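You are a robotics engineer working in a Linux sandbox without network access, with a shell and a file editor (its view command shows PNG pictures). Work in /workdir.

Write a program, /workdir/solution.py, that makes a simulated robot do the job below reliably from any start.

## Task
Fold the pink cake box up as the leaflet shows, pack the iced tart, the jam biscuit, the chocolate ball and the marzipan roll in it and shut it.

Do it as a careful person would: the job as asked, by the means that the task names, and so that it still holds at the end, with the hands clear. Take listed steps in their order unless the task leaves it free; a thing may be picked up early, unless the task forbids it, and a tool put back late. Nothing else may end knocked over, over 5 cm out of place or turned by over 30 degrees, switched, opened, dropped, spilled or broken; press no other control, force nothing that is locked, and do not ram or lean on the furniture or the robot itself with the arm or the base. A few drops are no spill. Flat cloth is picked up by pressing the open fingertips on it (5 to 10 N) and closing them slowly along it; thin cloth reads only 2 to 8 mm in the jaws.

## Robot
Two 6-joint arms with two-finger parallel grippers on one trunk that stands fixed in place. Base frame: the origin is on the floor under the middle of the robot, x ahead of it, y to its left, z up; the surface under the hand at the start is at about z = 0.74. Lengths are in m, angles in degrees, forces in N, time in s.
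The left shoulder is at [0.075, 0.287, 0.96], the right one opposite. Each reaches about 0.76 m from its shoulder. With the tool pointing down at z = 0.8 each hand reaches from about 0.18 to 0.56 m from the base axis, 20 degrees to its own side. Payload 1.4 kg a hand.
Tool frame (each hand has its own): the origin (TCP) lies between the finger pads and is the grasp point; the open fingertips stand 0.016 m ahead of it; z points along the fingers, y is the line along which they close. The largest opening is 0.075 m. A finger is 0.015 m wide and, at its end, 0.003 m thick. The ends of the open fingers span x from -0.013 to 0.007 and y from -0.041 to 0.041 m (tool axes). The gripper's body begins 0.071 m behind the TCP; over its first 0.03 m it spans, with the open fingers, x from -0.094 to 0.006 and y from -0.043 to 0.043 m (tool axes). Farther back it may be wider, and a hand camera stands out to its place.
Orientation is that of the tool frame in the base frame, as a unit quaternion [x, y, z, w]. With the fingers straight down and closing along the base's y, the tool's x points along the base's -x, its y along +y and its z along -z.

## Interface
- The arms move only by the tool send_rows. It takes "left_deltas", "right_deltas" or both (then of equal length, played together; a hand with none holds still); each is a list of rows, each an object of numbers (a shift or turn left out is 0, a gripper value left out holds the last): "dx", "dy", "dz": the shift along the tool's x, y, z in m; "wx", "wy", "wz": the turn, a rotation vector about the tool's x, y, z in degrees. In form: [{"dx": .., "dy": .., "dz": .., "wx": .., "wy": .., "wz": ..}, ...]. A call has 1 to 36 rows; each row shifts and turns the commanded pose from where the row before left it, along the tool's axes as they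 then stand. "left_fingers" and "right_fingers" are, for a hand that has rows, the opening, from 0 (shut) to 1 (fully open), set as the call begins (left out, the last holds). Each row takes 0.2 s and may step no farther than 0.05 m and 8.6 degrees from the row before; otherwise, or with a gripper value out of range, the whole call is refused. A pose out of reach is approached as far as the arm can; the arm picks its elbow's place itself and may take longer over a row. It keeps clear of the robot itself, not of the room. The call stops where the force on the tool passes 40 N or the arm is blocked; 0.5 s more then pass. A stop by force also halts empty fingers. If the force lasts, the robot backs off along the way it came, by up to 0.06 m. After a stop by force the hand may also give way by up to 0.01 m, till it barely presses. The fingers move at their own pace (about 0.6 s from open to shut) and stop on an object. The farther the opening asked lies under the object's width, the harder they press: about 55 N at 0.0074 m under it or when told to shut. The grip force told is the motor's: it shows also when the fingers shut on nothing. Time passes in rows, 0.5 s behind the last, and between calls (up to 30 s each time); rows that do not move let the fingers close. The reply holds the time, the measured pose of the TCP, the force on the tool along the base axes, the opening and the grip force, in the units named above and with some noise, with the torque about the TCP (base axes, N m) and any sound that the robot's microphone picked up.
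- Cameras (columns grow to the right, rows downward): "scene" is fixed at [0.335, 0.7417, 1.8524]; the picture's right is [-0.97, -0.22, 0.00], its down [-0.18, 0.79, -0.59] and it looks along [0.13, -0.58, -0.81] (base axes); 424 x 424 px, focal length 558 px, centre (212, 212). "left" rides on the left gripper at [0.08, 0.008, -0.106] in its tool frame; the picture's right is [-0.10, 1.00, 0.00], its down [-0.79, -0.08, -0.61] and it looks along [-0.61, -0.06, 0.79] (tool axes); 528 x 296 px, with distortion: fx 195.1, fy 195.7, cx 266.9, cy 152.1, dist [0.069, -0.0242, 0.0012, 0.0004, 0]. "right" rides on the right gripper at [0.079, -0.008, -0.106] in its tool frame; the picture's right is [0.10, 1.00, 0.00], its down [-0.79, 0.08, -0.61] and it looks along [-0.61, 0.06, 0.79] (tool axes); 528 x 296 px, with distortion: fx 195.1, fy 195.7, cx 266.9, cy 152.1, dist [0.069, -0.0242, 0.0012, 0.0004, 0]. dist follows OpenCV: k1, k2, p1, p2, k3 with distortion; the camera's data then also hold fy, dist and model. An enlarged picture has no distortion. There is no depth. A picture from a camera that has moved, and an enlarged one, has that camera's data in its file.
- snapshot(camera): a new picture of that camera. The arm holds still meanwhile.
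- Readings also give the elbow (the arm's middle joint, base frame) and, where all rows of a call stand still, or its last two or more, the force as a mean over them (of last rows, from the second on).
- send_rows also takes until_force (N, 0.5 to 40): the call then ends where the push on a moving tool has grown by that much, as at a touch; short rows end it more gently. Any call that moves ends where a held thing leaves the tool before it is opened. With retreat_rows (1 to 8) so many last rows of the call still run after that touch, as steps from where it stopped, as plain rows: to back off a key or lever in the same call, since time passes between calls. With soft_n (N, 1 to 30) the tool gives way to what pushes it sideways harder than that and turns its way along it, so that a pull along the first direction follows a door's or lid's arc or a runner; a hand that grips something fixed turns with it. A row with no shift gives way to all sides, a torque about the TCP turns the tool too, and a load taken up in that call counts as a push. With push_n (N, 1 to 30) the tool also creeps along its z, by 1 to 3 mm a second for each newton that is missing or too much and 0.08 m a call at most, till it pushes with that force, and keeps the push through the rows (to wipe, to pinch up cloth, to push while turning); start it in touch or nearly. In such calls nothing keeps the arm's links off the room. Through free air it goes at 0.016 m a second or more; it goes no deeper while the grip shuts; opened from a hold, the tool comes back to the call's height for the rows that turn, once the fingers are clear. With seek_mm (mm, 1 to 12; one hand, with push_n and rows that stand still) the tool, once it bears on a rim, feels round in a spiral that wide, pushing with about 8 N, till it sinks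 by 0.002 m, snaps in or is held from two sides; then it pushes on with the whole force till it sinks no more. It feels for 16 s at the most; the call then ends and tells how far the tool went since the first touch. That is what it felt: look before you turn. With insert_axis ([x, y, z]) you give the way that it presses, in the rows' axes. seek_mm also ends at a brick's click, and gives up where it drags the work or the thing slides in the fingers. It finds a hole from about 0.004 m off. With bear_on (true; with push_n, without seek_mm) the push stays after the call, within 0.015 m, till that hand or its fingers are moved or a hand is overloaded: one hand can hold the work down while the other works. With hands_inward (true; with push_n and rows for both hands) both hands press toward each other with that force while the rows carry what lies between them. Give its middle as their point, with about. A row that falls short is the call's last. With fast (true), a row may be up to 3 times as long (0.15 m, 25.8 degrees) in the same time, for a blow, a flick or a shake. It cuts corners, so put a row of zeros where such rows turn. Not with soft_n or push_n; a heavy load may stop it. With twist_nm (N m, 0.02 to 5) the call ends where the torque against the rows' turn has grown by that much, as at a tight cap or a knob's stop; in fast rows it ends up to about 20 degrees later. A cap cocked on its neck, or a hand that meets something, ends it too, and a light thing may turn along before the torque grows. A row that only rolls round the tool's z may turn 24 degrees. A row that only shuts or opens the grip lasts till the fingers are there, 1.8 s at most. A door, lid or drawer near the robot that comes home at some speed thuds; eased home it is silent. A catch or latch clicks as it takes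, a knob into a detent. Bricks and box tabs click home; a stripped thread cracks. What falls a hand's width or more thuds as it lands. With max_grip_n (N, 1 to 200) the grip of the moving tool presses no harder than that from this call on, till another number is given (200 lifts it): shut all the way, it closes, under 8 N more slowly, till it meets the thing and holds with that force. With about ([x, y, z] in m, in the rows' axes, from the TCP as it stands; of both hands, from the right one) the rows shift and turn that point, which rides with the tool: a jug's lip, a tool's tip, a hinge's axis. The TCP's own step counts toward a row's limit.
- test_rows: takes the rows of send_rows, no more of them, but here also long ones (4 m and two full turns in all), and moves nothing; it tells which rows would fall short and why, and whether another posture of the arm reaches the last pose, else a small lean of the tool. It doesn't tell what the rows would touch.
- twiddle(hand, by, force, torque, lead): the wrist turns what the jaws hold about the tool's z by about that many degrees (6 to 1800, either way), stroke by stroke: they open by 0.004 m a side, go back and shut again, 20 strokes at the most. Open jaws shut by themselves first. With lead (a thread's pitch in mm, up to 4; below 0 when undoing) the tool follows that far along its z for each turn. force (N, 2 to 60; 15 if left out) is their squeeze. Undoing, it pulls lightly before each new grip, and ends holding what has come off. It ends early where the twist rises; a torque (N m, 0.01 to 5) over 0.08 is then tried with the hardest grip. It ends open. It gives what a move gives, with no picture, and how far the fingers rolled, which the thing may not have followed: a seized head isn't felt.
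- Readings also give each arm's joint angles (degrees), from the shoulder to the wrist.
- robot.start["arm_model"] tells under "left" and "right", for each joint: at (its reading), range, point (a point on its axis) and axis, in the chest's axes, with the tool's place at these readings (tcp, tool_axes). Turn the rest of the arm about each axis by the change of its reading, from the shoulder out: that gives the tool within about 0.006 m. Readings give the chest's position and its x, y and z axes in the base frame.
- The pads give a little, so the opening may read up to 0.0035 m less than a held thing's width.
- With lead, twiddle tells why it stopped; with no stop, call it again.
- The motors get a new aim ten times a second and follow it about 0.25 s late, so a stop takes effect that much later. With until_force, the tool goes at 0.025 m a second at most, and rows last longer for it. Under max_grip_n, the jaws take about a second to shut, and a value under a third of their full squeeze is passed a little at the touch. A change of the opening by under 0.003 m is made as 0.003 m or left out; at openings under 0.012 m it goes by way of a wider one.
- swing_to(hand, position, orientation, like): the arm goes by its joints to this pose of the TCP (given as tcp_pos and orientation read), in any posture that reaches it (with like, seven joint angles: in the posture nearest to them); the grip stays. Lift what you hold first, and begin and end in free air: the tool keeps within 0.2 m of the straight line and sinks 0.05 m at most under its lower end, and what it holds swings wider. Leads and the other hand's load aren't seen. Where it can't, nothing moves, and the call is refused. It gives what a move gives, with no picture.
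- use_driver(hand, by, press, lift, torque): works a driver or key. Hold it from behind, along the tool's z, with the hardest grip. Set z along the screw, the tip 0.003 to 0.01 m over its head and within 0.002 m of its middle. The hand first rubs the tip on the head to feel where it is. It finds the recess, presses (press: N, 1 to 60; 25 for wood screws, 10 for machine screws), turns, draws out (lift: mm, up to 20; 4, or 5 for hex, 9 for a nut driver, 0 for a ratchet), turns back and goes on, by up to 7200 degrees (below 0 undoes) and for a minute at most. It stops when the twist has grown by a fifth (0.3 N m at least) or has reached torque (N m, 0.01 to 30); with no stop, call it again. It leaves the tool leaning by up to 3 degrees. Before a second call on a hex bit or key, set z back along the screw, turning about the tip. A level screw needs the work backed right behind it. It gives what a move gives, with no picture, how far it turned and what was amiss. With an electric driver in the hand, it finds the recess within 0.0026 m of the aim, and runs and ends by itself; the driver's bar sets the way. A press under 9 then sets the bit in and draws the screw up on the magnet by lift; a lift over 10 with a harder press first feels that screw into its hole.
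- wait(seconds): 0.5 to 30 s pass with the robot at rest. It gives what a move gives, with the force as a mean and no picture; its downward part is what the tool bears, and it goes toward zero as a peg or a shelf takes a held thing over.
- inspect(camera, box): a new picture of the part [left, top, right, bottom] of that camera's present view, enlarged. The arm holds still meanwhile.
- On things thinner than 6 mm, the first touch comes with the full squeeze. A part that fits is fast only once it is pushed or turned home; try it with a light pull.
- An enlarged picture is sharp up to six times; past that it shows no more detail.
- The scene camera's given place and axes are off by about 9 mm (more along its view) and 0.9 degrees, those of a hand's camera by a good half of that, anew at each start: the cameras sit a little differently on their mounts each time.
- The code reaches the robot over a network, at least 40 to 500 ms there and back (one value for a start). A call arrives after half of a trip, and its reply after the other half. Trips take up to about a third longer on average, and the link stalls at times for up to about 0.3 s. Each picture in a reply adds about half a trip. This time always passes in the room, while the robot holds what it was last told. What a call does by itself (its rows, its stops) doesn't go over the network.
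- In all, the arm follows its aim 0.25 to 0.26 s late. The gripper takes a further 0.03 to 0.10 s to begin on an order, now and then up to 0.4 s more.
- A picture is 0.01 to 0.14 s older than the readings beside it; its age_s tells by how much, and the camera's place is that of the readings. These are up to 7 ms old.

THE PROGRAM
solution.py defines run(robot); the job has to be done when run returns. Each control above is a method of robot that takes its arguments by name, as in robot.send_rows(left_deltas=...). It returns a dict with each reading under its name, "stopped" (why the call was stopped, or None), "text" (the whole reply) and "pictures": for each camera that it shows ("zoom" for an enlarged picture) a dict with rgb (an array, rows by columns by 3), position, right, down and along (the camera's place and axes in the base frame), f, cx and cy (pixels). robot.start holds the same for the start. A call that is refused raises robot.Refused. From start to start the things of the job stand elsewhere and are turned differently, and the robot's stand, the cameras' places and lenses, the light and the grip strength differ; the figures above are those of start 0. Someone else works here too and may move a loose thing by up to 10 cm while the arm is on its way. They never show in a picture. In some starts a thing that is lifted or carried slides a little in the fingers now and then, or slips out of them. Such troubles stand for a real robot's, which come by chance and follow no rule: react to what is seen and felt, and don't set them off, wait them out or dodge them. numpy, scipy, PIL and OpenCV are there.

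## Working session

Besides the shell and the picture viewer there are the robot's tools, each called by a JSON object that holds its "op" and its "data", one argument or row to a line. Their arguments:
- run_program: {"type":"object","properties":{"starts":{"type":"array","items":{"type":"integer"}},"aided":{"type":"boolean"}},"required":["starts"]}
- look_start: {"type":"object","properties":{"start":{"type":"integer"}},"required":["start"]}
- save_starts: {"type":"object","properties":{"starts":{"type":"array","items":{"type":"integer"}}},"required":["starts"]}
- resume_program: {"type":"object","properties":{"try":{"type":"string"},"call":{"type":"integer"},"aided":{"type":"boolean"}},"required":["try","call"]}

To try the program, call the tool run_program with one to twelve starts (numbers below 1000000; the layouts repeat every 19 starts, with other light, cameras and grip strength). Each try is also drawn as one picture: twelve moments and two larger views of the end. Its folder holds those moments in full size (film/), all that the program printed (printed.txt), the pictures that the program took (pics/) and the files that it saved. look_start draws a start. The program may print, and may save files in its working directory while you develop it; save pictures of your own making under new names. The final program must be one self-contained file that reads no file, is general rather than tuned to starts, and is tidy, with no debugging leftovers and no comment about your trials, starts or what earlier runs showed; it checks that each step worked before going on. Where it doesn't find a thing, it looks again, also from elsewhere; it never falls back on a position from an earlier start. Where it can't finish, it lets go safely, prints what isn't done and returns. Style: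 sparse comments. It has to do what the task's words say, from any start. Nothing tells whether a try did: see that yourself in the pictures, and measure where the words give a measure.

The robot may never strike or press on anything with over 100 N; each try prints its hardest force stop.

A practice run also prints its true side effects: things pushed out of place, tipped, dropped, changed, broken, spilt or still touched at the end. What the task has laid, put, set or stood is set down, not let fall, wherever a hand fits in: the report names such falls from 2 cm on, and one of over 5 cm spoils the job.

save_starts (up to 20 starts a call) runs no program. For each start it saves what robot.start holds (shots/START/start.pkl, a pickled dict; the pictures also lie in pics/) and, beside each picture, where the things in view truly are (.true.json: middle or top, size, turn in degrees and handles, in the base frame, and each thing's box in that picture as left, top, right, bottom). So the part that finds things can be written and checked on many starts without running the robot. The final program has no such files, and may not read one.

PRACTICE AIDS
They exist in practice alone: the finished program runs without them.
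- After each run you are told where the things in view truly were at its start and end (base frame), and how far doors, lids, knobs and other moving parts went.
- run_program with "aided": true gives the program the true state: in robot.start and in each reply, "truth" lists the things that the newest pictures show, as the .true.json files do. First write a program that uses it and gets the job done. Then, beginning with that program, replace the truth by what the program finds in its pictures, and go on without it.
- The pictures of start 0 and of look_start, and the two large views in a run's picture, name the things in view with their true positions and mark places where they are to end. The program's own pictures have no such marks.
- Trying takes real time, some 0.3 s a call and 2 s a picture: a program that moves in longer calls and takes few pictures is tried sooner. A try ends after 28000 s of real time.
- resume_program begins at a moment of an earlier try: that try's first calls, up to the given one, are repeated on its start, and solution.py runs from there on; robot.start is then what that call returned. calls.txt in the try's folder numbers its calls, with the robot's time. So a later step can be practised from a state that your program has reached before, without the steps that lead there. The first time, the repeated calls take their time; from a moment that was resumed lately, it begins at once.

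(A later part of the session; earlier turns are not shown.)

```bash
cd /workdir; cat src/e_fold.py src/f_pack.py
```

```text
# ---------------------------------------------------------------- folding

class Folder(Hands):
    def pinch(self, arm, flap, edge, outward, camera_side, tilt, press=20, squeeze=16):
        """Bends a flat flap up: one finger stands on the panel behind it, the other takes its edge along."""
        axis, level = np.cross(outward, Z), hand(bearing(-camera_side))
        R = rot(axis, -1.2) @ level
        middle = lambda height: (self.on(flap, edge) * [1, 1, 0] - 33 * outward + height * Z, R)
        self.hover(arm, *middle(55), [(flap, 0, 50)])
        self.go(arm, middle(10), step=15)
        self.look(arm)
        self.move(arm, *[self.aim(arm, *middle(CARD / 2), -f * Z) for f in (0, press)], step=5)
        self.move(arm, opening=54, max_grip_n=squeeze)
        at = pad(R, -outward, arm.width + 2)
        anchor, R = self.where(arm, at) * [1, 1, 0] + CARD * Z, rot(axis, tilt) @ level
        self.go(arm, (anchor, R), force=-press * Z, at=at, swing=8)
        self.note('tilted', arm, at)
        self.go(arm, (anchor + 2 * Z, R), at=at, opening=75, max_grip_n=200)
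        self.go(arm, (anchor + 40 * Z, rot(axis, tilt / 2) @ level), at=at)
        self.loosen(4, 2)
        self.expect(flap, 20, 12)
        self.look(arm, [(flap, 0, 70)])
        self.note('rest', arm, at)

    def scoop(self, arm, flap, edge, A, opening=44):
        """Slides a finger under a flap that stands off the table and grips it; returns the point held."""
        angle = np.clip(self.angle(flap) + 25, 50, 90)
        R = self.held(flap, edge, A, {flap: angle})[1]
        axis = PANELS[flap][2]
        outward = np.cross(Z, axis)
        at = pad(R, np.cross(axis, -self.on(flap, edge + outward, {flap: angle}) + self.on(flap, edge, {flap: angle})), opening)
        at = at + lower_corner(R)
        self.hover(arm, self.on(flap, edge) + 15 * outward + 35 * Z, R, at=at)
        overlap = min(22, (self.on(flap, edge)[2] - 2) / -R[2, 2])
        under = self.on(flap, edge) + overlap * R[:, 2]
        press = 2.5 * (under[2] < 4)
        self.go(arm, (under + 16 * outward + 10 * Z, R), at=at, opening=opening, step=15)
        self.move(arm, self.aim(arm, under + 16 * outward, R, -press * Z, at),
                  self.aim(arm, under - 3 * outward, R, -press * (Z + outward), at), step=5)
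        self.note('under', arm, at)
        point = edge + overlap * A[:, 2]
        self.go(arm, self.held(flap, point, A, {flap: angle}), opening=0, step=12, pause=1)
        self.expect(flap, angle, 5)
        self.loosen(4, 2)
        self.note(f'gripped {overlap:.0f} {arm.width:.2f}', arm)
        return point

    def shift_box(self, goal):
        """Carries the box by its front wall to a pose (x, y, yaw)."""
        arm, grip = self.left, self.held('front', vec(-90, 0, 0), astride(X, Y), {'front': 90})
        self.hover(arm, grip[0] + 50 * Z, grip[1])
        self.go(arm, grip, step=15)
        self.move(arm, opening=0)
        self.carry(arm, (grip[0] + 2 * Z, grip[1]), goal)
        self.go(arm, grip, force=-2 * Z)
        self.move(arm, opening=75)
        self.hover(arm, grip[0] + 70 * Z, grip[1])

    def sweep_ear(self, arm, ear, top, push=1.5):
        """Takes an ear round with the shut fingers until it's bent well past the right angle."""
        side, end = arm.side, 1 if 'back' in ear else -1
        start = min(self.angle(ear), 90) - 8

        def pose(angle):
            lean, toward = (np.interp(angle, [0, 120], [50, 32]), 70) if end > 0 else (27, 90)
            return self.on(ear, vec(82.5 * end, 130.5 * side, -11), {ear: angle}), hand(-68 * side, heading(-toward * side), lean)

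        def inward(angle):
            return unit(self.on(ear, Z, {ear: angle}) - self.on(ear, O, {ear: angle}))

        tip, R = pose(start)
        self.hover(arm, tip - 55 * R[:, 2], R)
        self.go(arm, (tip - 45 * R[:, 2], R), opening=0, pause=1)
        self.go(arm, (tip, R), step=12)
        self.note('behind', arm)
        self.move(arm, *[self.aim(arm, *pose(a), push * min(a / 90, 1) * inward(a)) for a in np.linspace(start + 10, top, 14)], step=10)
        self.note('swept', arm)
        self.wait(6)
        self.note('held', arm)
        self.go(arm, *map(pose, np.linspace(top, 80, 5)))
        tip, R = pose(80)
        self.go(arm, (tip + 60 * Z, R))
        self.move(arm, opening=75)
        self.expect(ear, 85, 15)
        self.look(arm, [(ear, -20, 130)])
        self.note('rest', arm)

    def fold_front(self):
        arm, edge, A = self.left, vec(-110.5, 30, 0), astride(X, Y)
        for k in range(3):
            self.pinch(arm, 'front', edge, -X, Y, 32)
            if self.angle('front') > 15:
                break
        point = self.scoop(arm, 'front', edge, A)
        at = lambda angle: self.held('front', point, A, {'front': angle})
        self.go(arm, *map(at, (60, 70, 80, 90)), force=-8 * Z, step=10)
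        self.expect('front', 90, 3)
        self.carry(arm, (self.where(arm) + 3 * Z, at(90)[1]), vec(400, 170, 76))
        self.go(arm, *map(at, range(90, 146, 5)), force=-10 * Z, step=10)
        self.wait(8)
        self.go(arm, *map(at, range(140, 89, -10)), force=-4 * Z)
        self.move(arm, opening=75)
        self.withdraw(arm)
        self.expect('front', 86, 8)
        self.look(arm, [('front', 40, 120)])
        self.note('front done', arm)

    def lift_edge(self, arm, push=8):
        """Raises a side flap's free edge by pushing a pad against it and drawing it up."""
        side, name = arm.side, arm.name
        inward = -side * Y

        def aim(y, z, force=O, tilt=2):
            R = rot(X, -tilt * side) @ hand(0, X, tilt / 2)
            return self.aim(arm, vec(0, y * side, z), R, force, pad(R, side * Y))

        R = rot(X, -8 * side) @ hand(0)
        at = pad(R, side * Y)
        self.hover(arm, vec(0, 205 * side, 70), R, at=at)
        self.move(arm, aim(203, 14), step=15)
        self.look(arm)
        self.move(arm, aim(202, 0, -8 * Z), aim(197, 0, push * inward - 8 * Z), aim(197, 0, push * inward - 3 * Z), step=4)
        self.move(arm, aim(197, 5, push * inward + Z), step=2)
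        self.move(arm, aim(193, 18, 3.5 * inward + Z), aim(177, 37, 2.5 * inward + Z, 6), aim(150, 50, 2 * inward + Z, 12), step=5)
        self.note('lifted', arm, at)
        self.wait(2)
        self.move(arm, aim(190, 50, O, 12), aim(215, 70, O, 12))
        for part, angle, doubt in (('outer', 1, 1.5), ('top', 33, 10), ('inner', 6, 4)):
            self.expect(f'{name} {part}', angle, doubt)
        self.look(arm, [(name + ' top', -5, 70)])
        self.note('rest', arm, at)

    def raise_side(self, arm):
        """Takes the outer wall up with a pad under the inner one and holds it till its crease has set."""
        side, name = arm.side, arm.name
        R = rot(X, -35 * side) @ hand(0, X, 10)
        at = pad(R, side * Y, 56)
        aim = lambda y, z, force=O: self.aim(arm, vec(0, y * side, z), R, force, at)

        def arc(angle, force=1.5):
            y, z, _ = vec(91, 0, 0) + 69 * heading(angle)
            return aim(y, z, force * rot(X, side * angle) @ Z)

        _, y, z = np.abs(self.on(name + ' inner', vec(0, 197.2 * side, 0)))
        low = max(z - 26, 4)
        y -= 0.7 * (z - low)
        self.move(arm, aim(y + 32, low + 25), aim(y + 16, low), opening=56, step=12)
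        self.note('before', arm, at)
        self.move(arm, aim(y, low), *map(arc, (16, 30)), step=5)
        self.note('under', arm, at)
        self.move(arm, *map(arc, (45, 60, 75, 88, 97)), step=7)
        self.note('up', arm, at)
        self.wait(6)
        self.move(arm, arc(75, 0), arc(50, 0), aim(175, 60), aim(205, 80))
        for part, angle, doubt in (('outer', 47, 6), ('top', 31, 5), ('inner', 7, 3)):
            self.expect(f'{name} {part}', angle, doubt)
        self.look(arm)
        self.note('rest', arm, at)

    def hold_ear(self, arm, lean=35):
        """Grips the folded back ear and sets it down on the floor, which stands the back wall upright."""
        ear, A = arm.name + ' back ear', None
        final = vec(26, 88 * arm.side, 24), hand(0, X, lean)

        def pose(back):
            Q = rot(-Y, back - 90)
            return HALF_DEPTH * X + Q @ (final[0] - HALF_DEPTH * X), Q @ final[1]

        tip, R = pose(min(self.angle('back'), 85))
        self.hover(arm, tip - 55 * R[:, 2], R)
        self.go(arm, (tip - 45 * R[:, 2], R), opening=34, pause=1)
        self.go(arm, (tip, R), step=12)
        self.move(arm, opening=0)
        self.note('ear gripped', arm)
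        self.move(arm, self.aim(arm, *pose(82), -3 * Z), self.aim(arm, *pose(91), -8 * Z), step=5, pause=1)
        self.expect('back', 90, 2)
        self.note('ear down', arm)

    def roll_side(self, arm, lean=15):
        """Takes the flap over the ears with one finger while the other backs the outer wall."""
        side = arm.side

        def fork(y, z, tilt, opening=48):
            R = rot(X, -side * tilt) @ hand(0, X, lean)
            return vec(-5, side * y, z) - R @ pad(R, -side * Y, opening), R

        around = lambda angle, radius=39: vec(94, 52) + radius * heading(angle)[:2]
        self.go(arm, fork(170, 100, 30), fork(160, 72, 30), opening=48)
        self.note('behind', arm)
        self.go(arm, fork(138, 74, 30), fork(110, 86, 35), fork(*around(115), 40), step=8)
        self.note('115', arm)
        self.go(arm, fork(*around(135), 42), fork(*around(155), 34), fork(*around(180), 22), step=5)
        self.note('180', arm)
        for angle, opening, tilt in ((200, 44, 14), (220, 37, 10), (240, 25, 6)):
            self.go(arm, fork(*around(angle, 37), tilt, opening), force=-2 * Z, opening=opening, step=5, max_grip_n=30, pause=1)
            self.note(f'fork {angle}', arm)

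    def lock_side(self, arm, lean=15):
        """Clamps the two walls lightly and slides down them, so that the pad drags the tabs into their slots."""
        wall = lambda z, y: (vec(-12, y, z), hand(0, X, lean))
        y, self.clicks = 86 * arm.side, 0
        for height in (15, 22, 10, 22, 7, 22):
            self.go(arm, wall(height, y - 3 * arm.side), opening=17, step=6, pause=1, max_grip_n=200)
            self.go(arm, wall(2 * height - self.where(arm)[2], y), opening=0, max_grip_n=18, pause=3)
            self.note('squeezed', arm)
            if arm.width > 8:
                self.move(arm, opening=0, max_grip_n=200, pause=1)
                self.note('hard', arm)
            _, y, z = self.where(arm)
            self.move(arm, opening=0, max_grip_n=6, pause=2)
            self.move(arm, self.aim(arm, *wall(z, y), -7 * Z), self.aim(arm, *wall(5, y), -12 * Z), step=5, pause=3)
            self.note('slid', arm)
            if self.clicks:
                break
            self.go(arm, wall(4, y), opening=17, max_grip_n=200)
        self.move(arm, opening=0, max_grip_n=200)
        for part in ('outer', 'top', 'inner', 'front ear', 'back ear'):
            self.expect(f'{arm.name} {part}', 90, 0.5)
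        self.expect('front', 87, 1.5)
        self.expect('back', 88, 1.5)
        return self.clicks > 0


# ---------------------------------------------------------------- packing; cakes are kept track of in the base frame

Cake = namedtuple('Cake', 'width height spot heading leans')
CAKES = {
    'iced tart': Cake(54, 25, (26, -35), 0, (28, 24, 33, 38)),
    'jam biscuit': Cake(48, 24, (-22, 30), 0, (24, 20, 29)),
    'chocolate ball': Cake(42, 30, (31, 40), 0, (32, 28, 38)),
    'marzipan roll': Cake(26, 25, (-25, -33), 90, (22, 12, 32, 40, 2, -5)),
}
TRAY, GRIP_HEIGHT, CAKE_GRIP = TABLE + 4, 5, 4.5


def leaning(yaw, lean):
    return hand(yaw, heading(yaw), lean)


def arm_room(arm, tip, R):
    """How far a pose in the base frame is from the joints' ends (degrees) and from the robot's body (2 mm)."""
    joints = inverse(arm.side, tip, R)
    balls, radii = arm_balls(arm.side, joints)[3:], BALL_RADII[3:]
    return min(joint_margin(joints), np.min(balls[:, 0] - radii - np.where(balls[:, 2] - radii < 905, 164, 125)) / 2)


class Packer(Folder):
    def choose_grasp(self, name, centre, axis, leans):
        """The most roomy heading and lean for the right hand at a cake, and that room."""
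        yaws = range(-120, 131, 10) if axis is None else (axis, axis + 180)
        others = np.array([vec(*place_[:2], TRAY + CAKES[other].height) + CAKES[other].width / 2 * heading(a)
                           for other, (place_, _) in self.cakes.items() if other != name for a in range(0, 360, 30)] + [O])
        options = []
        for yaw, (rank, lean) in product(yaws, enumerate(leans)):
            R, tip = leaning(yaw, lean), vec(*centre[:2], TRAY + GRIP_HEIGHT)
            room = min(arm_room(self.right, tip, R), arm_room(self.right, tip + 70 * Z, R),
                       2 * hand_distance((others - tip) @ R, 75).min() + 4)
            options.append((min(room, 16) + room / 20 - 2 * rank, room, yaw, lean))
        return max(options)[1:]

    def pick(self, name, yaw, lean):
        arm, cake, R = self.right, CAKES[name], leaning(yaw, lean)
        at = lower_corner(R)
        aim = lambda height: self.aim_world(arm, vec(*self.cakes[name][0][:2], TRAY + height), R, at=at)
        self.travel(arm, aim(80), 75)
        self.sight(name)
        self.move(arm, aim(42), step=15)
        self.sight(name)
        self.move(arm, aim(GRIP_HEIGHT), step=10, opening=min(75, cake.width + 26))
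        self.move(arm, opening=0, max_grip_n=CAKE_GRIP, pause=6)
        self.note('grip', arm)
        self.move(arm, aim(42), step=12)
        self.sight(name)
        self.note('lifted', arm)

    def put(self, name, lean):
        arm, cake = self.right, CAKES[name]
        R = leaning(cake.heading, lean)
        aim = lambda height: self.aim(arm, vec(*cake.spot, CARD + GRIP_HEIGHT + height), R, at=lower_corner(R))
        self.move(arm, *self.transit(arm, aim(62), 70), step=25, swing=7)
        self.look(arm)
        self.note('above', arm)
        self.move(arm, aim(62), aim(-3), step=8, pause=1)
        self.note('down', arm)
        self.move(arm, opening=cake.width + 6, max_grip_n=200, pause=1)
        self.move(arm, aim(85), step=12)
        self.move(arm, opening=75)
        self.look(arm)
        self.note('put', arm)
```

```bash
cd /workdir; cat src/g_shut.py; cat dev/harness.py dev/dry.py dev/d5.py lg.sh; cat solution.py
```

```text
# ---------------------------------------------------------------- the lid

SIDE_CLAMP = 'lid', vec(168, 72, 0), astride(-Y, X, -30)
END_CLAMP = 'lid', vec(201, -25, 0), astride(-X, -Y, -50)


class Closer(Packer):
    def frame(self, flap, angle):
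        return panel_frames(self.angles({flap: angle}))[flap]

    def in_box(self, arm):
        return self.where(arm), box_frame(self.state)[1].T @ self.pose(arm)[1]

    def other(self, arm):
        return self.left if arm is self.right else self.right

    def bend_wing(self, arm, R, turning, top):
        """Takes a wing round with the shut fingers, pushing as hard as it takes while the hand that holds the lid
        pushes back. Returns the angle reached and a function that gives both hands' commands for other angles."""
        wing, inward, holder = arm.name + ' wing', -arm.side * Y, self.other(arm)

        def pose(angle):
            (o, F), Q = self.frame(wing, angle), rot(Z, turning * angle / top) @ R
            along = F.T @ Q[:, 2]
            behind = 4 - 12 * min(0, along[2]) / max(along @ inward, 0.45)
            return o + F @ vec(180, 113 * arm.side, -behind), Q

        def commands(angle, share, grip):
            (point, Q), force = pose(angle), share * self.frame(wing, angle)[1] @ push
            return {arm: [self.aim(arm, point, Q, force)],
                    holder: [self.aim(holder, point, grip[1], -force - 1.5 * Z, grip[1].T @ (point - grip[0]))]}

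        start = min(self.angle(wing), 80) - 14
        tip, Q = pose(start)
        self.hover(arm, tip - 60 * Q[:, 2], Q)
        self.note('hover', arm)
        tip, Q = pose(start)
        self.go(arm, (tip - 50 * Q[:, 2], Q), opening=0, pause=1)
        self.go(arm, (tip, Q), step=12)
        grip, goal, push, lag = self.in_box(holder), start + 14, O, 0
        for _ in range(14):
            step = min(top - goal, np.clip((24 if goal < 85 else 15) - lag, 0, 24))
            push = push + 2 * Z * np.clip(90 - goal, 0, step) / 90
            goal += step
            self.run(commands(goal, 1, grip), step=10)
            origin, H = self.in_box(holder)
            finger = grip[0] + grip[1] @ H.T @ (self.where(arm) - origin)
            miss = self.frame(wing, goal)[1].T @ (pose(goal)[0] - finger)
            lag = np.degrees(miss[2] / 33)
            self.note(f'goal {goal:.0f} lag {lag:.0f} dr {miss @ inward:.0f} push {push}', arm)
            if goal - lag > top - 4 or push[2] > 5:
                break
            push = push + 0.08 * (miss[2] * Z + (miss @ inward) * inward)
        return goal - lag, commands

    def fold_right_wing(self, top=148):
        arm = self.right
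        angle, commands = self.bend_wing(arm, hand(45, heading(60), 65), -30, top)
        self.wait(6)
        self.note('held', arm)
        grip = self.held(*SIDE_CLAMP)
        for back, share in ((top - 20, 0.4), (top - 45, 0.1), (65, 0)):
            self.run(commands(back, share, grip))
        self.withdraw(arm, 60)
        self.move(arm, opening=75)
        self.loosen(5, 3)
        self.expect('lid', self.angle('lid'), 3)
        self.expect('right wing', 0.634 * angle - 5, 4)
        self.look(arm)
        self.note('rest', arm)

    def guide_left_wing(self):
        """Holds the wing in while the other hand lowers the lid, until the wall has taken it."""
        arm = self.left
        _, commands = self.bend_wing(arm, hand(90, heading(-75), 50), 0, 106)
        paths = {arm: [], self.right: []}
        for lid in np.linspace(self.angle('lid'), 54, 16):
            self.expect('lid', lid, 3)
            for each, command in commands(106, 1, self.held(*END_CLAMP)).items():
                paths[each] += command
        self.run(paths, pause=1)
        self.note('guided', arm)
        self.withdraw(arm, 50)
        self.expect('left wing', 87, 1)
        self.steer_lid(self.right, END_CLAMP, 60, self.state[BOX].copy())
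        self.note('lowered', self.right)

    def crease_tuck(self, top=105):
        """Bends the tuck over in a firm grip while the other hand takes the lid back."""
        arm, grip = self.right, ('tuck', vec(249, -48, 0), astride(-X, -Y, -60))
        self.hover(arm, vec(20, -150, 160), hand(45, heading(60), 60))
        self.note('hover', arm)
        tip, R = self.held(*grip)
        self.go(arm, (tip - 75 * R[:, 2], R))
        self.go(arm, (tip, R), opening=50, step=15)
        self.move(arm, opening=0, max_grip_n=200)
        self.note('gripped', arm)
        start = self.angle('lid'), self.angle('tuck')

        def swing(first, last, count):
            shapes = [{'lid': lid, 'tuck': tuck} for lid, tuck in np.linspace(first, last, count)]
            self.run({arm: [self.aim(arm, *self.held(*grip, shape)) for shape in shapes],
                      self.left: [self.aim(self.left, *self.held(*SIDE_CLAMP, shape), -1.5 * Z) for shape in shapes]})

        swing(start, (-20, top), 20)
        self.note('swung', arm)
        self.wait(6)
        self.note('held', arm)
        swing((-20, top), (-5, 60), 8)
        self.move(arm, opening=40)
        self.withdraw(arm, 70)
        self.move(arm, opening=75)
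        self.loosen(5, 3)
        self.expect('lid', -5, 3)
        self.expect('tuck', 60, 4)
        self.note('rest', arm)

    def clamp_tuck(self):
        """Comes down on the tuck with one finger while the other passes behind the lid, and clamps the two."""
        arm = self.right
        astride_lid = lambda down: self.held('lid', vec(223.5 - down, -25, 7), END_CLAMP[2])
        self.hover(arm, *astride_lid(-65))
        self.note('hover', arm)
        along = -self.frame('lid', self.angle('lid'))[1][:, 0]
        self.go(arm, astride_lid(-25), opening=40, step=15, pause=1)
        self.note('above', arm)
        for down, force in ((-10, 1.5), (5, 2.5), (20, 2.5)):
            self.go(arm, astride_lid(down), force=force * along, step=8)
            self.note(f'down {down}', arm)
        self.move(arm, opening=0, max_grip_n=25, pause=3)
        self.note('squeezed', arm)
        self.go(arm, self.held(*END_CLAMP), opening=0, max_grip_n=200)
        self.expect('tuck', 175, 1)
        self.note('clamped', arm)

    def steer_lid(self, arm, grip, lid, goal):
        """Takes the box to a pose and its lid to an angle with the hand that holds the lid."""
        start, path = np.r_[self.state[BOX], self.angle('lid')], []
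        for share in np.linspace(0, 1, 5):
            *self.state[BOX], angle = start + share * (np.r_[goal, lid] - start)
            path.append(self.aim(arm, *self.held(*grip, {'lid': angle}), -1.5 * Z))
        self.move(arm, *path, step=12, swing=5, pause=1)
        self.expect('lid', lid, 4)
        self.loosen(8, 3)

    def clamp_lid(self):
        arm = self.left
        outside = lambda d: self.held('lid', SIDE_CLAMP[1] + d * vec(0.15, 1, 0) + 6 * Z, SIDE_CLAMP[2])
        self.hover(arm, *outside(85))
        self.note('hover', arm)
        self.go(arm, outside(50), outside(0), step=15)
        self.go(arm, self.held(*SIDE_CLAMP), opening=0, pause=3)
        self.expect('left wing', 0, 1)
        self.note('clamped', arm)

    def shut_lid(self):
        arm, R = self.left, hand(-45, heading(-60), 22)
        on_lid = lambda angle, gap=0: (self.on('lid', vec(188, 40, -CARD - gap), {'lid': angle}), R)
        self.hover(arm, on_lid(60)[0] + 60 * Z, R)
        self.note('hover', arm)
        angle = self.angle('lid')
        self.go(arm, on_lid(angle, 35), opening=0, pause=1)
        self.go(arm, on_lid(angle), force=-Z, step=10)
        self.note('on lid', arm)
        self.move(self.right, opening=26)
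        self.withdraw(self.right, 55)
        self.note('right off', self.right)
        self.go(arm, *map(on_lid, (65, 75, 85)), force=-2 * Z, step=6)
        self.note('85', arm)
        self.go(arm, on_lid(90), force=-6 * Z, step=6)
        self.note('90', arm)
        self.wait(8)
        self.note('held', arm)
        self.go(arm, on_lid(90), on_lid(85), on_lid(70), on_lid(50), step=6)
        self.note('up', arm)
from dbg import *
import traceback,os
class Wrap:
    def __init__(s,robot): s._r=robot; s.start=robot.start; s.Refused=robot.Refused; s.n=0; s.truth={}; s.seen=[]; s.t=0; s.eat(robot.start)
    def eat(s,r):
        if 'truth' in r:
            s.seen=[t['name'].replace('pink cake box ','') for t in r['truth']]
            for n,t in zip(s.seen,r['truth']): s.truth[n]=t
        if 'right' in r.get('pictures',{}): s.lastpic=r['pictures']['right']
        s.t=r.get('t',s.t); return r
    def __getattr__(s,k):
        f=getattr(s._r,k)
        def g(**kw):
            s.n+=1; r=s.eat(f(**kw))
            if k not in('snapshot','inspect'):
                ex=[l[:210] for l in r['text'].split('\n') if not l.startswith(('left_','right_','t:','chest','left joints','right joints','stops so','stopped: None','stopped: no'))]
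                if ex: log('  #',s.n,ex)
            return r
        return g
def dev(Base):
    class Dev(Base):
        verbose=True
        def note(s,tag,arm=None,at=O):
            if not s.verbose: return
            r=s.robot
            if arm is not None and r.truth and s.last!=r.n: r.snapshot(camera=arm.name)
            a=' '.join(f"{short(f)}={r.truth[tname(f)]['now']:.0f}({s.angle(f):.0f})" for f in FLAPS if tname(f) in r.seen and (abs(r.truth[tname(f)]['now'])>2 or abs(s.angle(f))>2) and not (abs(s.angle(f)-89)<2.5 and abs(r.truth[tname(f)]['now']-89.5)<3))
            b=r.truth.get('pink cake box')
            log(f'{r.n} {r.t:.0f}s {tag}',*([arm.name[0],s.where(arm,at),'f',s.push(arm),f'w{arm.width:.0f}',*(['e',arm.strain()] if s.errs else [])] if arm else []),'|',a,'|',*([np.array([b['centre'][0]*1e3,b['centre'][1]*1e3,wrap(b['yaw']+90)]).astype(int),f"tilt{b['tilt']}"*(b['tilt']>0)] if b else []),np.rint(s.state[BOX]).astype(int))
        last=-1; errs=False; clicks=0
        def look(s,arm,*a,**k):
            p0=s.where(arm); ok=Base.look(s,arm,*a,**k); s.last=s.robot.n; d=np.linalg.norm(s.where(arm)-p0)
            if not ok or d>6 or s.quality[0]<50: log(f'  look#{s.robot.n} {arm.name[0]} ok={ok} shift {d:.1f} q',s.quality[0],np.round(s.quality[1:],2).tolist())
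            os.makedirs('ov',exist_ok=True); cv2.imwrite(f'ov/{s.robot.n:03d}.jpg',overlay(s.pic,*s.view(arm),s.state[ANGLES]))
            return ok
        def choose_pair(s,*a):
            w,p=Base.choose_pair(s,*a); log('  pair',show(w),'|',show(p),np.rint(s.note_pair)); return w,p
        def snapshot(s,arm):
            s.pic=Base.snapshot(s,arm); return s.pic
        def ck(s,name):
            d={k:v for k,v in s.__dict__.items() if k not in('robot','pic','sight','shots')}
            pickle.dump((d,s.robot.n,s.robot.truth),open(f'ck_{name}.pkl','wb')); log(f'== ck {name} call {s.robot.n} t {s.robot.t}')
        def film(s,size=450,p=None):
            c=s.scene0; d=(box_frame(s.state)[0]+[0,0,50] if p is None else p)-c.position; u,v=c.project(d@c.axes); r=c.focal[0]*size/2/(d@c.axes[:,2])
            u,v=np.clip([u,v],r,424-r); z=s.robot.inspect(camera='scene',box=[float(x) for x in(u-r,v-r,u+r,v+r)])['pictures']['zoom']
            os.makedirs('ov',exist_ok=True); cv2.imwrite(f'ov/{s.robot.n:03d}z.jpg',z['rgb'][:,:,::-1])
        def zoom(s,arm,at=O,r=45):
            p,A=arm.camera_mount(s.state); u,v=s.pic0.project((at-p)@A)
            u,v=np.clip(u,r,528-r),np.clip(v,r,296-r); z=s.robot.inspect(camera=arm.name,box=[float(x) for x in(u-r,v-r,u+r,v+r)])['pictures']['zoom']
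            os.makedirs('ov',exist_ok=True); cv2.imwrite(f'ov/{s.robot.n:03d}h.jpg',z['rgb'][:,:,::-1])
        def peek(s,arm,point,r=30,flat=None):
            p,A=s.view(arm); u,v=s.pic0.project((point-p)@A)
            u,v=np.clip(u,r,528-r),np.clip(v,r,296-r); z=s.robot.inspect(camera=arm.name,box=[float(x) for x in(u-r,v-r,u+r,v+r)])['pictures']['zoom']
            os.makedirs('ov',exist_ok=True); cv2.imwrite(f'ov/{s.robot.n:03d}p.jpg',z['rgb'][:,:,::-1])
            if flat:
                zp=Picture(z); wide=s.pic; A2=A@(wide.axes.T@zp.axes); k=12
                gu,gv=np.meshgrid(np.arange(-flat*k,flat*k)/k,np.arange(-15*k,15*k)/k)
                P=np.stack([point[0]+gu,point[1]-gv,0*gu+point[2]],-1); px=zp.project((P-p)@A2).astype(np.float32)
                im=cv2.remap(z['rgb'][:,:,::-1],px[...,0],px[...,1],cv2.INTER_LINEAR)
                for m in range(-14,15,2): cv2.line(im,(0,(15-m)*k),(10+10*(m%10==0),(15-m)*k),(255,0,0))
                for m in range(-flat,flat,2): cv2.line(im,((flat+m)*k,0),((flat+m)*k,10+10*(m%10==0)),(255,0,0))
                cv2.imwrite(f'ov/{s.robot.n:03d}f.jpg',im)
        pic0=Picture(pickle.load(open('/workdir/shots/0/start.pkl','rb'))['pictures']['left'])
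    def make(robot,ck=None):
        w=Wrap(robot)
        if ck is None:
            g=Dev(w); g.scene0=Picture(robot.start['pictures']['scene']); return g
        g=Dev.__new__(Dev); d,w.n,w.truth=pickle.load(open(ck,'rb')); g.__dict__.update(d); g.robot=w
        for a in g.arms:
            if not hasattr(a,'sent'): a.sent=a.command; a.sag=np.zeros(6); a.drag=np.zeros(6)
        return g
    return make
def guard(f):
    def run(robot):
        try: f(robot)
        except Exception: log(traceback.format_exc()[-700:])
    return run
def truth_sight(g,name):
    pic=g.snapshot(g.right); T=g.robot.truth
    for n in CAKES:
        if n in T and n not in g.packed: g.cakes[n]=(np.array(T[n]['centre'])*1e3,T[n]['yaw']+90 if 'roll' in n else None)
    g.shots.append(dict(name=name,data=g.robot.lastpic,cam=g.right.camera(g.state),pose=g.pose(g.right),w=g.right.width,truth={n:T[n] for n in CAKES if n in T}))
    pickle.dump(g.shots,open('cakes.pkl','wb'))
from design import *
class Dry(Job if "Job" in globals() else Closer):
    "perfect robot; reports margins between notes"
    def __init__(s,x,y,yaw,**k):
        Folder.__init__(s,Fake()); s.state[:3]=x,y,yaw; s.far=640; s.reset(); s.out=[]; s.skip=[]
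        for f in FLAPS:
            if short(f) in k: s.expect(f,k[short(f)],1)
    def reset(s): s.m=dict(j=(99,''),q3=0,body=99,gap=199,card=(99,''))
    def jm(s,arm,q):
        m=np.minimum(q-JOINT_RANGE[:,0],JOINT_RANGE[:,1]-q); s.m['j']=min(s.m['j'],(round(m.min()),f'{arm.name[0]}J{m.argmin()+1}'))
    def aim_world(s,arm,point,R,force=O,at=O):
        q=inverse(arm.side,point-R@at,R); s.jm(arm,q); e=np.linalg.norm(forward(arm.side,q)[0]-point+R@at)
        if e>1: s.m['j']=min(s.m['j'],(-18-round(e),arm.name[0]+'R'))
        if np.any(force):
            t=jacobian(arm.side,q).T@np.r_[force,np.cross(R@at,force)]; s.jm(arm,q+np.degrees(t/JOINT_STIFFNESS))
        return point-R@at,R
    def run(s,paths,step=25,swing=7.5,openings=None,pause=0,**o):
        for arm,w in (openings or {}).items(): arm.width=max(w,1)
        for arm,path in paths.items():
            other=s.right if arm is s.left else s.left; ob=arm_balls(other.side,other.joints)[None]
            o_,B=box_frame(s.state); P=np.r_[RIM,FACE]; Ow=np.r_[RIM_OWNER,FACE_OWNER]
            pts=place(s.state[ANGLES],P,Ow)[0]; names=np.array([short(n) for n in PANELS])[Ow]
            keep=(pts[:,2]>4)&~np.isin(names,s.skip); pts=pts[keep]@B.T+o_; names=names[keep]
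            for a,b in zip([arm.command]+path,path):
                for _,(tip,R) in rows_between(a,b,15,8):
                    q=inverse(arm.side,tip,R); s.jm(arm,q); s.m['q3']=max(s.m['q3'],round(q[2])); bl=arm_balls(arm.side,q)
                    s.m['body']=min(s.m['body'],round(np.min(bl[3:,0]-BALL_RADII[3:]-np.where(bl[3:,2]-BALL_RADII[3:]<905,168,125))))
                    s.m['gap']=min(s.m['gap'],round(gap(bl[None],ob)))
                    if len(pts):
                        d=np.minimum(hand_distance((pts-tip)@R,arm.width),(cdist(pts,bl[:8])-BALL_RADII[:8]).min(1)); s.m['card']=min(s.m['card'],(round(d.min()),str(names[d.argmin()])))
                    s.m['card']=min(s.m['card'],(round(card(np.zeros((0,3)),tip-TABLE*Z,R,0)),'table'))
            if path: arm.command=arm.reading=path[-1]; arm.joints=inverse(arm.side,*arm.command)
        return True
    def wait(s,t): pass
    def pose(s,arm): return arm.command
    def look(s,*a,**k): return True
    def note(s,tag,*a):
        m=s.m; s.out.append((tag,m)); s.reset()
    def report(s,each=True):
        f=lambda m:f"{m['j'][1]}:{m['j'][0]} q3:{m['q3']} b{m['body']} gap{m['gap']} {m['card'][1]}:{m['card'][0]}"
        if each: r=' | '.join(f'{t}: {f(m)}' for t,m in s.out)
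        else:
            ms=[m for _,m in s.out]; r=f({k:(max if k=='q3' else min)(m[k] for m in ms) for k in ms[0]})
        s.out=[]; return r
from dry import *
from w2 import BOXA
P=vec(345,142,12)
g=Dry(*P,lid=15,tuck=175,rw=90,**BOXA); L,R=g.left,g.right
g.park(L); g.skip=['tuck','lid','lw']; g.steer_lid(R,END_CLAMP,0,P); g.reset()
g.guide_left_wing(); g.out=[o for o in g.out if 'goal' not in o[0]]; print(g.report())
g.shut_lid(); print(g.report())
#!/bin/bash
# last N run logs
for d in $(ls /workdir/runs | tail -${1:-1}); do echo "=== $d"; cat /workdir/runs/$d/log.txt | cut -c1-${2:-260}; done
import sys; sys.path.insert(0,'/workdir/dev')
from harness import *
@guard
def run(robot):
    g=dev(Closer)(robot,'/workdir/runs/056_start0/ck_tuckheld.pkl'); L,R=g.left,g.right; g.errs=False
    g.guide_left_wing(); g.film(300); g.ck('guided')
    g.shut_lid(); g.film(300)
```

```bash
cd /workdir; cat dev/dbg.py dev/design.py dev/p1.py dev/t12.py; cat dev/w2.py | head -20; ls runs | tail -5; ls runs/026_start0 runs/026_start0/pics | head -40
```

```text
from core import *
import core,time,pickle
np.set_printoptions(suppress=True,precision=1,linewidth=200)
LOG=[None]
def log(*a):
    if LOG[0] is None: LOG[0]=open('log.txt','w')
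    print(*a,file=LOG[0],flush=True)
def tname(f):
    w=f.split()
    if len(w)==1: return {'front':'front wall','back':'back wall','lid':'lid','tuck':'tuck flap'}[f]
    return w[0]+' '+{'outer':'outer wall','top':'wall top','inner':'inner wall','wing':'lid wing'}.get(w[1],' '.join(w[1:]))
def short(f): return ''.join(w[0] for w in f.split()) if ' ' in f else f
def overlay(pic,p,R,angles,k=1.5):
    im=cv2.resize(pic.rgb[:,:,::-1],None,fx=k,fy=k,interpolation=cv2.INTER_CUBIC)
    px=np.clip(pic.project((place(angles,RIM,RIM_OWNER)[0]-p)@R),-2e3,2e3)
    for i in range(len(PANELS)): cv2.polylines(im,[np.int32(((px[RIM_OWNER==i]+.5)*k-.5)*16)],True,(255,255,0),1,cv2.LINE_AA,4)
    return im
def show(s):
    z=s.R[:,2]; return f"{s.arm.name[0]} p{np.rint(s.points[0]).astype(int).tolist()} yaw{bearing(-s.R[:,0]):.0f} lean{np.degrees(np.arccos(-z[2])):.0f}@{bearing(z):.0f} room{s.room:.0f}"
from dbg import *
import json
from itertools import product
from scipy.spatial.distance import cdist
class Fake:
    start=pickle.load(open('/workdir/shots/0/start.pkl','rb'))
def rig(x=375,y=235,yaw=30,**k):
    g=Job(Fake()) if 'Job' in globals() else Closer(Fake()); g.state[:3]=x,y,yaw; g.far=640
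    for f in FLAPS:
        if short(f) in k: g.expect(f,k[short(f)],1)
    return g
def cloud(g,shapes=({},),without=()):
    P=np.r_[RIM,FACE]; Ow=np.r_[RIM_OWNER,FACE_OWNER]
    keep=~np.isin(Ow,[list(PANELS).index(n) for n in without])
    p=np.vstack([place(g.angles(s),P[keep],Ow[keep])[0] for s in shapes]); return p[p[:,2]>4]
BODY=np.array([[x,y,-63] for x in(7,-94) for y in(-43,43)],float)
def card(pts,tip,R,w):
    "clearance of the hand to card points and of its body to the table"
    low=min((tip+BODY@R.T)[:,2].min(),(tip+R@[80,0,-130])[2]-30)
    return min(np.min(hand_distance((pts-tip)@R,w),initial=99),low)
def arm_room(g,arm,poses):
    "(joint margin deg, body margin mm, balls)"
    jm,bm,B=99,99,[]
    for tip,R in poses:
        q=inverse(arm.side,*g.to_world(tip,R)); jm=min(jm,joint_margin(q),150-q[2]); b=arm_balls(arm.side,q); B.append(b)
        bm=min(bm,np.min(b[3:,0]-BALL_RADII[3:]-np.where(b[3:,2]-BALL_RADII[3:]<905,168,125)))
    return jm,bm,np.array(B)
def gap(A,B):
    return (cdist(A.reshape(-1,3),B.reshape(-1,3))-np.add.outer(np.tile(BALL_RADII,len(A)),np.tile(BALL_RADII,len(B)))).min()
def pins(spots,pts,need=4):
    out=[]
    for sp in spots:
        for yaw,(lean,to) in product(range(-180,180,30),[(0,0),*product((10,20,30,40),range(-180,180,30))]):
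            R=hand(yaw,heading(to),lean); tip=sp-R@lower_corner(R); c=card(pts,tip+1.5*Z,R,0)
            if c>=need: out.append((sp,yaw,to,lean,c,[(tip,R),(tip+70*Z,R)]))
    return out
def best_pins(g,arm,cands,balls,n=3):
    res=[]
    for sp,yaw,to,lean,c,poses in cands:
        q=inverse(arm.side,*g.to_world(*poses[0]))
        if joint_margin(q)<4: continue
        jm,bm,B=arm_room(g,arm,poses)
        if jm<4 or bm<5: continue
        d=gap(B[:1],balls)
        res.append((min(3*jm,bm,3*c,d-10,40)-lean/5,sp[:2].tolist(),yaw,to,lean,f'c{c:.0f} j{jm:.0f} b{bm:.0f} gap{d:.0f}'))
    return sorted(res,key=lambda r:-r[0])[:n]
def robust(g,arm,poses,d=9,a=4):
    "worst margins over box pose errors: (joint margin, which joint, max q3, body)"
    p0=g.state[:3].copy(); w=(99,0); q3=0; bm=99
    for e in product((-d,d),(-d,d),(-a,a)):
        g.state[:3]=p0+e
        for tip,R in poses:
            q=inverse(arm.side,*g.to_world(tip,R)); m=np.minimum(q-JOINT_RANGE[:,0],JOINT_RANGE[:,1]-q)
            w=min(w,(round(m.min()),int(m.argmin())+1)); q3=max(q3,q[2])
        bm=min(bm,arm_room(g,arm,poses)[1])
    g.state[:3]=p0
    return f'J{w[1]}:{w[0]} q3:{q3:.0f} b{bm:.0f}'
from w2 import *
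import json,glob
def truth(i):
    T={}
    for f in glob.glob(f'/workdir/shots/{i}/pics/*.true.json'):
        d=json.load(open(f)); d=d if isinstance(d,list) else d.get('things',d)
        for t in d: T[t['name']]=t
    return T
def m(p,h,lean):
    R=hand(h,heading(h),lean); out=[]
    for z in(748,830):
        q=inverse(-1,vec(*p[:2],z),R); b=arm_balls(-1,q); mm=np.minimum(q-JOINT_RANGE[:,0],JOINT_RANGE[:,1]-q)
        out.append((min(mm.min(),np.min(b[3:,0]-BALL_RADII[3:]-np.where(b[3:,2]-BALL_RADII[3:]<905,168,125))/2),h,lean,int(mm.argmin())+1))
    return min(out)
if __name__=='__main__':
  for i in range(19):
    T=truth(i); s=''
    for n in('iced tart','jam biscuit','chocolate ball','marzipan roll'):
        p=np.array(T[n]['centre'])*1e3; hs=range(-120,131,10) if 'roll' not in n else [wrap(T[n]['yaw']+90),wrap(T[n]['yaw']-90)]
        b=max(m(p,h,25) for h in hs)
        if b[0]<20: s+=f' {n}: {b[0]:.0f} h{b[1]:.0f} J{b[3]} | '+str([(l,round(max(m(p,h,l) for h in hs)[0])) for l in(12,32,40)])
    if s: print(i,s)
  for pose in[(345,137,20),(330,137,20),(320,140,35)]:
    g=rig(*pose,**BOXA,lid=-50,lw=15); pts=cloud(g); s=''
    for sp,h,w in(((-24,30),0,56),((30,43),0,50),((24,-38),0,62),((-24,-32),90,34)):
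      for lean in(20,25,32):
        R=hand(h,heading(h),lean); k=kin(g,g.right,[(vec(*sp,z),R) for z in(6,95)],-50); s+=f' {k and k[0]} c{card(pts,vec(*sp,6),R,w):.0f}'
      s+=' |'
    print(pose,s)
from dbg import *
import json,glob,sys
def load(f):
    d=json.load(open(f.replace('.png','.json'))); d['rgb']=cv2.imread(f)[:,:,::-1].copy(); return d
if __name__=='__main__':
    fs=sorted(glob.glob('/workdir/runs/051_start0/pics/*right.png'))
    print(len(fs),fs[-3:])
    for f in fs[-3:]:
        d=load(f); p=Picture(d)
        for u,v in ((268,90),(266,100),(265,110),(280,40),(150,30),(200,60),(400,120),(250,190)):
            print(f[-14:],(u,v),p.rgb[v,u],round(float(p.pinkness[v,u]),2),p.evidence[v,u])
        break
from design import *
BOXA=dict(front=88,back=88,lfe=90,lbe=90,rfe=90,rbe=90,ro=90,rt=90,ri=90,lo=90,lt=90,li=90)
def kin(g,arm,poses,need=6):
    jm,bm,B=(99,0),99,[]
    for tip,R in poses:
        w=g.to_world(tip,R); q=inverse(arm.side,*w)
        m=np.minimum(q-JOINT_RANGE[:,0],JOINT_RANGE[:,1]-q); jm=min(jm,(round(m.min()),int(m.argmin())+1))
        if jm[0]<need: return None
        b=arm_balls(arm.side,q); B.append(b); bm=min(bm,np.min(b[3:,0]-BALL_RADII[3:]-np.where(b[3:,2]-BALL_RADII[3:]<905,168,125)))
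        if bm<5: return None
    return jm,round(bm),np.array(B)
def grips(g,arm,flap,cands,shapes,without,w=1.5):
    res=[]
    cl=[cloud(g,[sh],without) for sh in shapes]
    for key,pt,A in cands:
        poses=[g.held(flap,pt,A,sh) for sh in shapes]; k=kin(g,arm,poses)
        if not k: continue
        c=min(card(p,*pose,w) for p,pose in zip(cl,poses))
        res.append((min(k[0][0],k[1]/2,3*c+6),key,f'J{k[0][1]}:{k[0][0]} b{k[1]} c{c:.0f}',k[2]))
    return sorted(res,key=lambda r:-r[0])
053_start0
054_start0
055_start0
056_start0
057_start0
runs/026_start0:
calls.txt
ck_front.pkl
ck_pinched.pkl
film
film.png
log.txt
ov
pics
printed.txt
solution.py

runs/026_start0/pics:
000_left.json
000_left.png
000_right.json
000_right.png
000_scene.json
000_scene.png
005_left.json
005_left.png
007_left.json
007_left.png
011_left.json
011_left.png
013_left.json
013_left.png
016_left.json
016_left.png
019_left.json
019_left.png
022_left.json
022_left.png
024_left.json
024_left.png
028_left.json
028_left.png
030_left.json
030_left.png
033_left.json
```

View /workdir/start0/pics/000_scene.png

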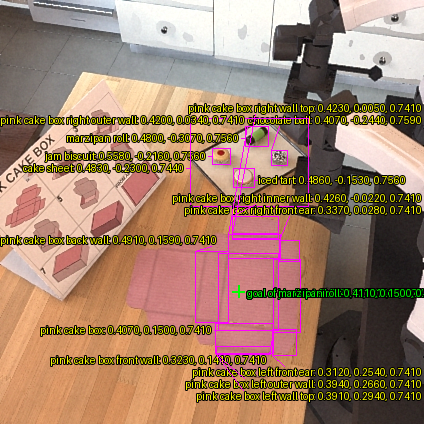

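```bash
cd /workdir/runs; for r in 026 028 032 047 049 056; do echo "##### $r"; cat ${r}_start0/solution.py | tail -n +3; done; cat 026_start0/log.txt | cut -c1-200
```

```text
##### 026
@guard
def run(robot):
    g=dev(Folder)(robot); L,R=g.left,g.right; g.far=660
    t=g.robot.truth['pink cake box']
    for i,v in enumerate((t['centre'][0]*1000,t['centre'][1]*1000,t['yaw']+90)): g.assume(i,v,(8,8,2)[i])
    g.park(R); g.park(L)
    if g.state[0]<365: g.drag(vec(378,g.state[1]))
    for k in range(3):
        g.pinch(L,'front',vec(-110.5,30,0),-X,Y,32)
        if g.angle('front')>20: break
    g.ck('pinched')
    P,A=vec(-58.5-29,30,0),astride(X,Y)
    g.take_hold(L,'front',P,A,55)
    H=lambda a:g.held('front',P,A,{'front':a})
    g.go(L,*map(H,(60,70,80,90)),force=-8*Z,step=10); g.expect('front',90,3); g.note('up',L)
    g.carry(L,(g.where(L)+3*Z,H(90)[1]),vec(400,170,80)); g.note('carried',L); g.film()
    g.go(L,*map(H,range(90,146,5)),force=-10*Z,step=10); g.note('over',L); g.film()
    g.wait(8); g.note('held',L)
    g.go(L,*map(H,range(140,89,-10)),force=-4*Z); g.note('back',L)
    g.move(L,opening=75); g.rise(L,90); g.expect('front',86,8); g.look(L,[('front',40,120)]); g.note('done',L); g.ck('front')
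##### 028
@guard
def run(robot):
    g=dev(Folder)(robot,'/workdir/runs/026_start0/ck_front.pkl'); L,R=g.left,g.right
    for k in range(3):
        g.pinch(L,'left wing',vec(180,125.5,0),Y,-X,30)
        if g.angle('left wing')>12: break
    g.pin(R,vec(-10,-40,0),hand(0,X,30),20); g.note('pin',R)
    g.ck('pin')
    A=astride(-Y,-X,-20)
    P=g.scoop(L,'left wing',vec(182,125.5,0),A)
    shp=lambda b:{'back':b,'lid':-0.6*b,'left wing':60}
    H=lambda b:g.held('left wing',P,A,shp(b))
    for b0,b1 in ((0,30),(30,60),(60,90),(90,120),(120,145)):
        g.move(L,*[g.aim(L,*H(b),rot(Y,-b)@Z*(3+b/25)) for b in np.linspace(b0,b1,4)],step=8); log('  want',H(b1)[0],'dR',rotvec(box_frame(g.state)[1].T@g.pose(L)[1]@H(b1)[1].T)); g.note(f'b{b1}',L)
        if b1 in(60,145): g.film()
    g.wait(8); g.note('held',L)
    g.go(L,*[g.held('left wing',P,A,{'back':87+58*s,'lid':-45-42*s,'left wing':40+20*s}) for s in(0.75,0.5,0.25,0)],step=10); g.note('back',L)
    tip,Rr=g.held('left wing',P,A,{'back':87,'lid':-45,'left wing':40})
    g.move(L,opening=40); g.go(L,(tip-40*Rr[:,2],Rr)); g.move(L,opening=75)
    g.expect('back',87,8); g.expect('lid',-45,12); g.expect('left wing',28,10); g.loosen(5,3); g.look(L); g.note('done',L); g.ck('back'); g.film()
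##### 032
@guard
def run(robot):
    g=dev(Folder)(robot,'/workdir/runs/028_start0/ck_pin.pkl'); L,R=g.left,g.right
    A=astride(-Y,-X,-20)
    P=g.scoop(L,'left wing',vec(166,125.5,0),A)
    H=lambda b,l:g.held('left wing',P,A,{'back':b,'lid':l,'left wing':65})
    lid=lambda b:np.interp(b,[0,25,50,90,120,144],[0,-30,-55,-70,-76,-80])
    g.move(L,*[g.aim(L,*H(b,lid(b)),rot(Y,-b)@Z*5) for b in np.linspace(0,72,8)],step=8); g.note('half',L)
    g.move(L,*[g.aim(L,*H(b,lid(b)),rot(Y,-b)@Z*6) for b in np.linspace(81,144,8)],step=8); g.note('over',L)
    g.wait(12); g.note('held',L)
    g.go(L,*[H(90+54*s,-42-38*s) for s in(0.75,0.5,0.25,0)],step=10); g.note('back',L)
    tip,Rr=H(90,-42)
    g.move(L,opening=50); g.go(L,(tip-40*Rr[:,2],Rr)); g.move(L,opening=75)
    g.expect('back',87,8); g.expect('lid',-45,12); g.expect('left wing',28,10); g.loosen(5,3)
    for e in('left back ear','right back ear'): g.expect(e,-5,8)
    g.look(L); g.note('done',L)
    g.withdraw(R); g.park(R); g.shift_box(vec(355,230,2)); g.note('moved',L); g.ck('posed'); g.park(L)
    g.pin(R,vec(10,-50,0),hand(-30,heading(30),30)); g.note('pin',R); g.ck('pin')
    g.sweep_ear(L,'left front ear',150); g.sweep_ear(L,'left back ear',150); g.film(); g.ck('ears')
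##### 047
@guard
def run(robot):
    g=dev(Folder)(robot,'/workdir/runs/046_start0/ck_raised.pkl'); L,R=g.left,g.right
    g.verbose=False; g.roll_side(L); g.verbose=True; log(g.lock_side(L))
    g.go(L,(g.where(L),hand(0,X,15))); g.move(L,opening=30); g.withdraw(L); g.move(L,opening=75)
    g.expect('left wing',15,12); g.expect('right wing',0,8); g.expect('lid',-41,8); g.expect('tuck',0,4); g.loosen(3,2)
    g.hover(L,vec(20,110,170),hand(0,X,30)); g.note('both',L); g.ck('both')
##### 049
@guard
def run(robot):
    g=dev(Packer)(robot,'/workdir/runs/047_start0/ck_both.pkl'); L,R=g.left,g.right
    g.cakes={}; g.packed=[]; g.shots=[]; g.sight=lambda n:truth_sight(g,n)
    g.go(R,(g.where(R),hand(0,X,15))); g.move(R,opening=30); g.withdraw(R); g.move(R,opening=75); g.park(R)
    grip=vec(-12,88,28),hand(0,X,15)
    g.hover(L,grip[0]+60*Z,grip[1]); g.go(L,grip,opening=40,step=15); g.move(L,opening=0)
    g.carry(L,(grip[0]+Z,grip[1]),vec(335,140,38)); g.note('carried',L); g.move(L,opening=40); g.withdraw(L); g.move(L,opening=75); g.look(L); g.note('seen',L); g.park(L)
    g.ck('posed')
    for name in CAKES:
        g.sight(name); room,yaw,lean=g.choose_grasp(name,*g.cakes[name],CAKES[name].leans); log(name,round(room),yaw,lean)
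        g.pick(name,yaw,lean); g.put(name,lean); g.packed.append(name); del g.cakes[name]
        T=g.robot.truth; b=T['pink cake box']; B=rot(Z,b['yaw']+90)
        log('  ',*[f"{n[:5]} {(np.array(T[n]['centre'])-b['centre'])*1e3@B} t{T[n]['tilt']}" for n in g.packed])
    g.film(300); g.park(R); g.ck('packed')
##### 056
@guard
def run(robot):
    g=dev(Closer)(robot,'/workdir/runs/049_start0/ck_packed.pkl'); L,R=g.left,g.right; g.errs=False
    P=vec(338,142,12); g.clamp_lid()
    g.steer_lid(L,SIDE_CLAMP,-5,P); g.crease_tuck(); g.fold_wing(R,hand(45,heading(60),65),-30,148); g.ck('rwing')
    g.steer_lid(L,SIDE_CLAMP,15,g.state[BOX].copy()); g.clamp_tuck(); g.film(400)
    g.move(L,opening=40); g.withdraw(L,90); g.note('off',L); g.steer_lid(R,END_CLAMP,-3,g.state[BOX].copy()); g.ck('tuckheld')
    g.fold_wing(L,hand(90,heading(-75),50),0); g.film(400); g.ck('lwing')
    g.shut_lid(); g.film(300)
9 19s squeezed l [-79.7  28.8  -0. ] f [  0.7   0.2 -23.7] w67 |  | [405 150   6]  [403 147   6]
11 21s tilted l [-37.8  26.5  -3.7] f [ -2.5  -0.4 -22.5] w46 | front=15(0) | [405 149   6]  [403 147   6]
13 24s held l [-21.   22.6 -13.6] f [ -2.7  -1.  -19.7] w0 | front=15(0) | [401 147   6]  [403 147   6]
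  look#16 l ok=True shift 7.4 q 102 [0.0, 0.03]
16 26s rest l [-40.8  27.3  36.4] f [0.8 0.2 1.5] w74 | front=15(18) | [402 147   6]  [397 146   6]
23 40s squeezed l [-76.9  28.8  -1.4] f [  0.5   0.1 -22.6] w68 | front=15(18) | [399 147   6]  [396 147   6]
25 42s tilted l [-39.3  27.1  -3.7] f [ -2.   -0.3 -21.8] w54 | front=51(18) | [407 146   6]  [396 147   6]
27 45s held l [-38.9  27.6  -1.3] f [ -2.4  -0.1 -23.3] w49 | front=26(18) | [410 147   6]  [396 147   6]
  # 29 ['left hand out of reach, approached as far as the arm can: row 1 (row 1: joint 4 at its end (1 is at the shoulder); short by 0.007 m and 0.0 degrees)']
  look#30 l ok=True shift 8.3 q 59 [0.0, 0.08]
30 47s rest l [-65.   48.3  69.8] f [ 0.  -0.1  0.3] w75 | front=26(11) | [411 147   6]  [399 141   7]
  look#32 l ok=True shift 6.7 q 110 [0.0, 0.01]
37 61s squeezed l [-74.7  27.7  -1.8] f [  0.5   0.3 -22. ] w66 | front=26(29) | [408 147   6]  [402 145   7]
39 62s tilted l [-34.7  27.5  -3.5] f [ -2.1  -0.5 -20.9] w54 | front=75(29) | [408 147   6]  [402 145   7]
41 66s held l [-23.9  24.9 -14. ] f [ -1.9  -0.8 -17.5] w6 | front=118(29) | [410 146   5]  [402 145   7]
44 68s rest l [-43.3  26.9  41.5] f [0.4 0.3 1.4] w75 | front=60(14) | [412 147   5]  [403 145   6]
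== ck pinched call 44 t 68.0
49 75s around l [-74.2  31.   26.4] f [-0.3  0.2 -0.9] w66 | front=60(13) | [412 147   5]  [401 146   6]
51 76s gripped l [-73.5  30.1  26.2] f [-0.8  0.1 -0.1] w1 | front=53(13) | [414 147   5]  [401 146   6]
53 79s up l [-58.2  29.4  30.5] f [-0.4 -0.1 -7.9] w1 | front=88(90) | [412 147   5]  [401 146   6]
55 86s carried l [-57.8  28.8  36.5] f [-0.3  0.5 -0.7] w1 | front=88(90) | [411 173  79] tilt2 [400 170  80]
58 90s over l [-30.9  30.3  16.1] f [-1.2  0.1 -9.6] w2 | front=144(90) lfe=-5(0) rfe=-4(-0) | [409 176  81]  [400 170  80]
61 99s held l [-30.9  30.3  15.9] f [-1.2  0.  -9.6] w2 | front=144(90) lfe=-7(0) rfe=-7(-0) | [409 176  81]  [400 170  80]
63 102s back l [-57.6  29.7  31.3] f [ 0.2  0.3 -3.7] w1 | front=90(90) | [409 175  80]  [400 170  80]
66 105s done l [-55.5  32.9  89.1] f [-0.1  0.2  1.1] w74 | front=86(85) | [409 175  80]  [401 170  80]
== ck front call 66 t 105.4
```

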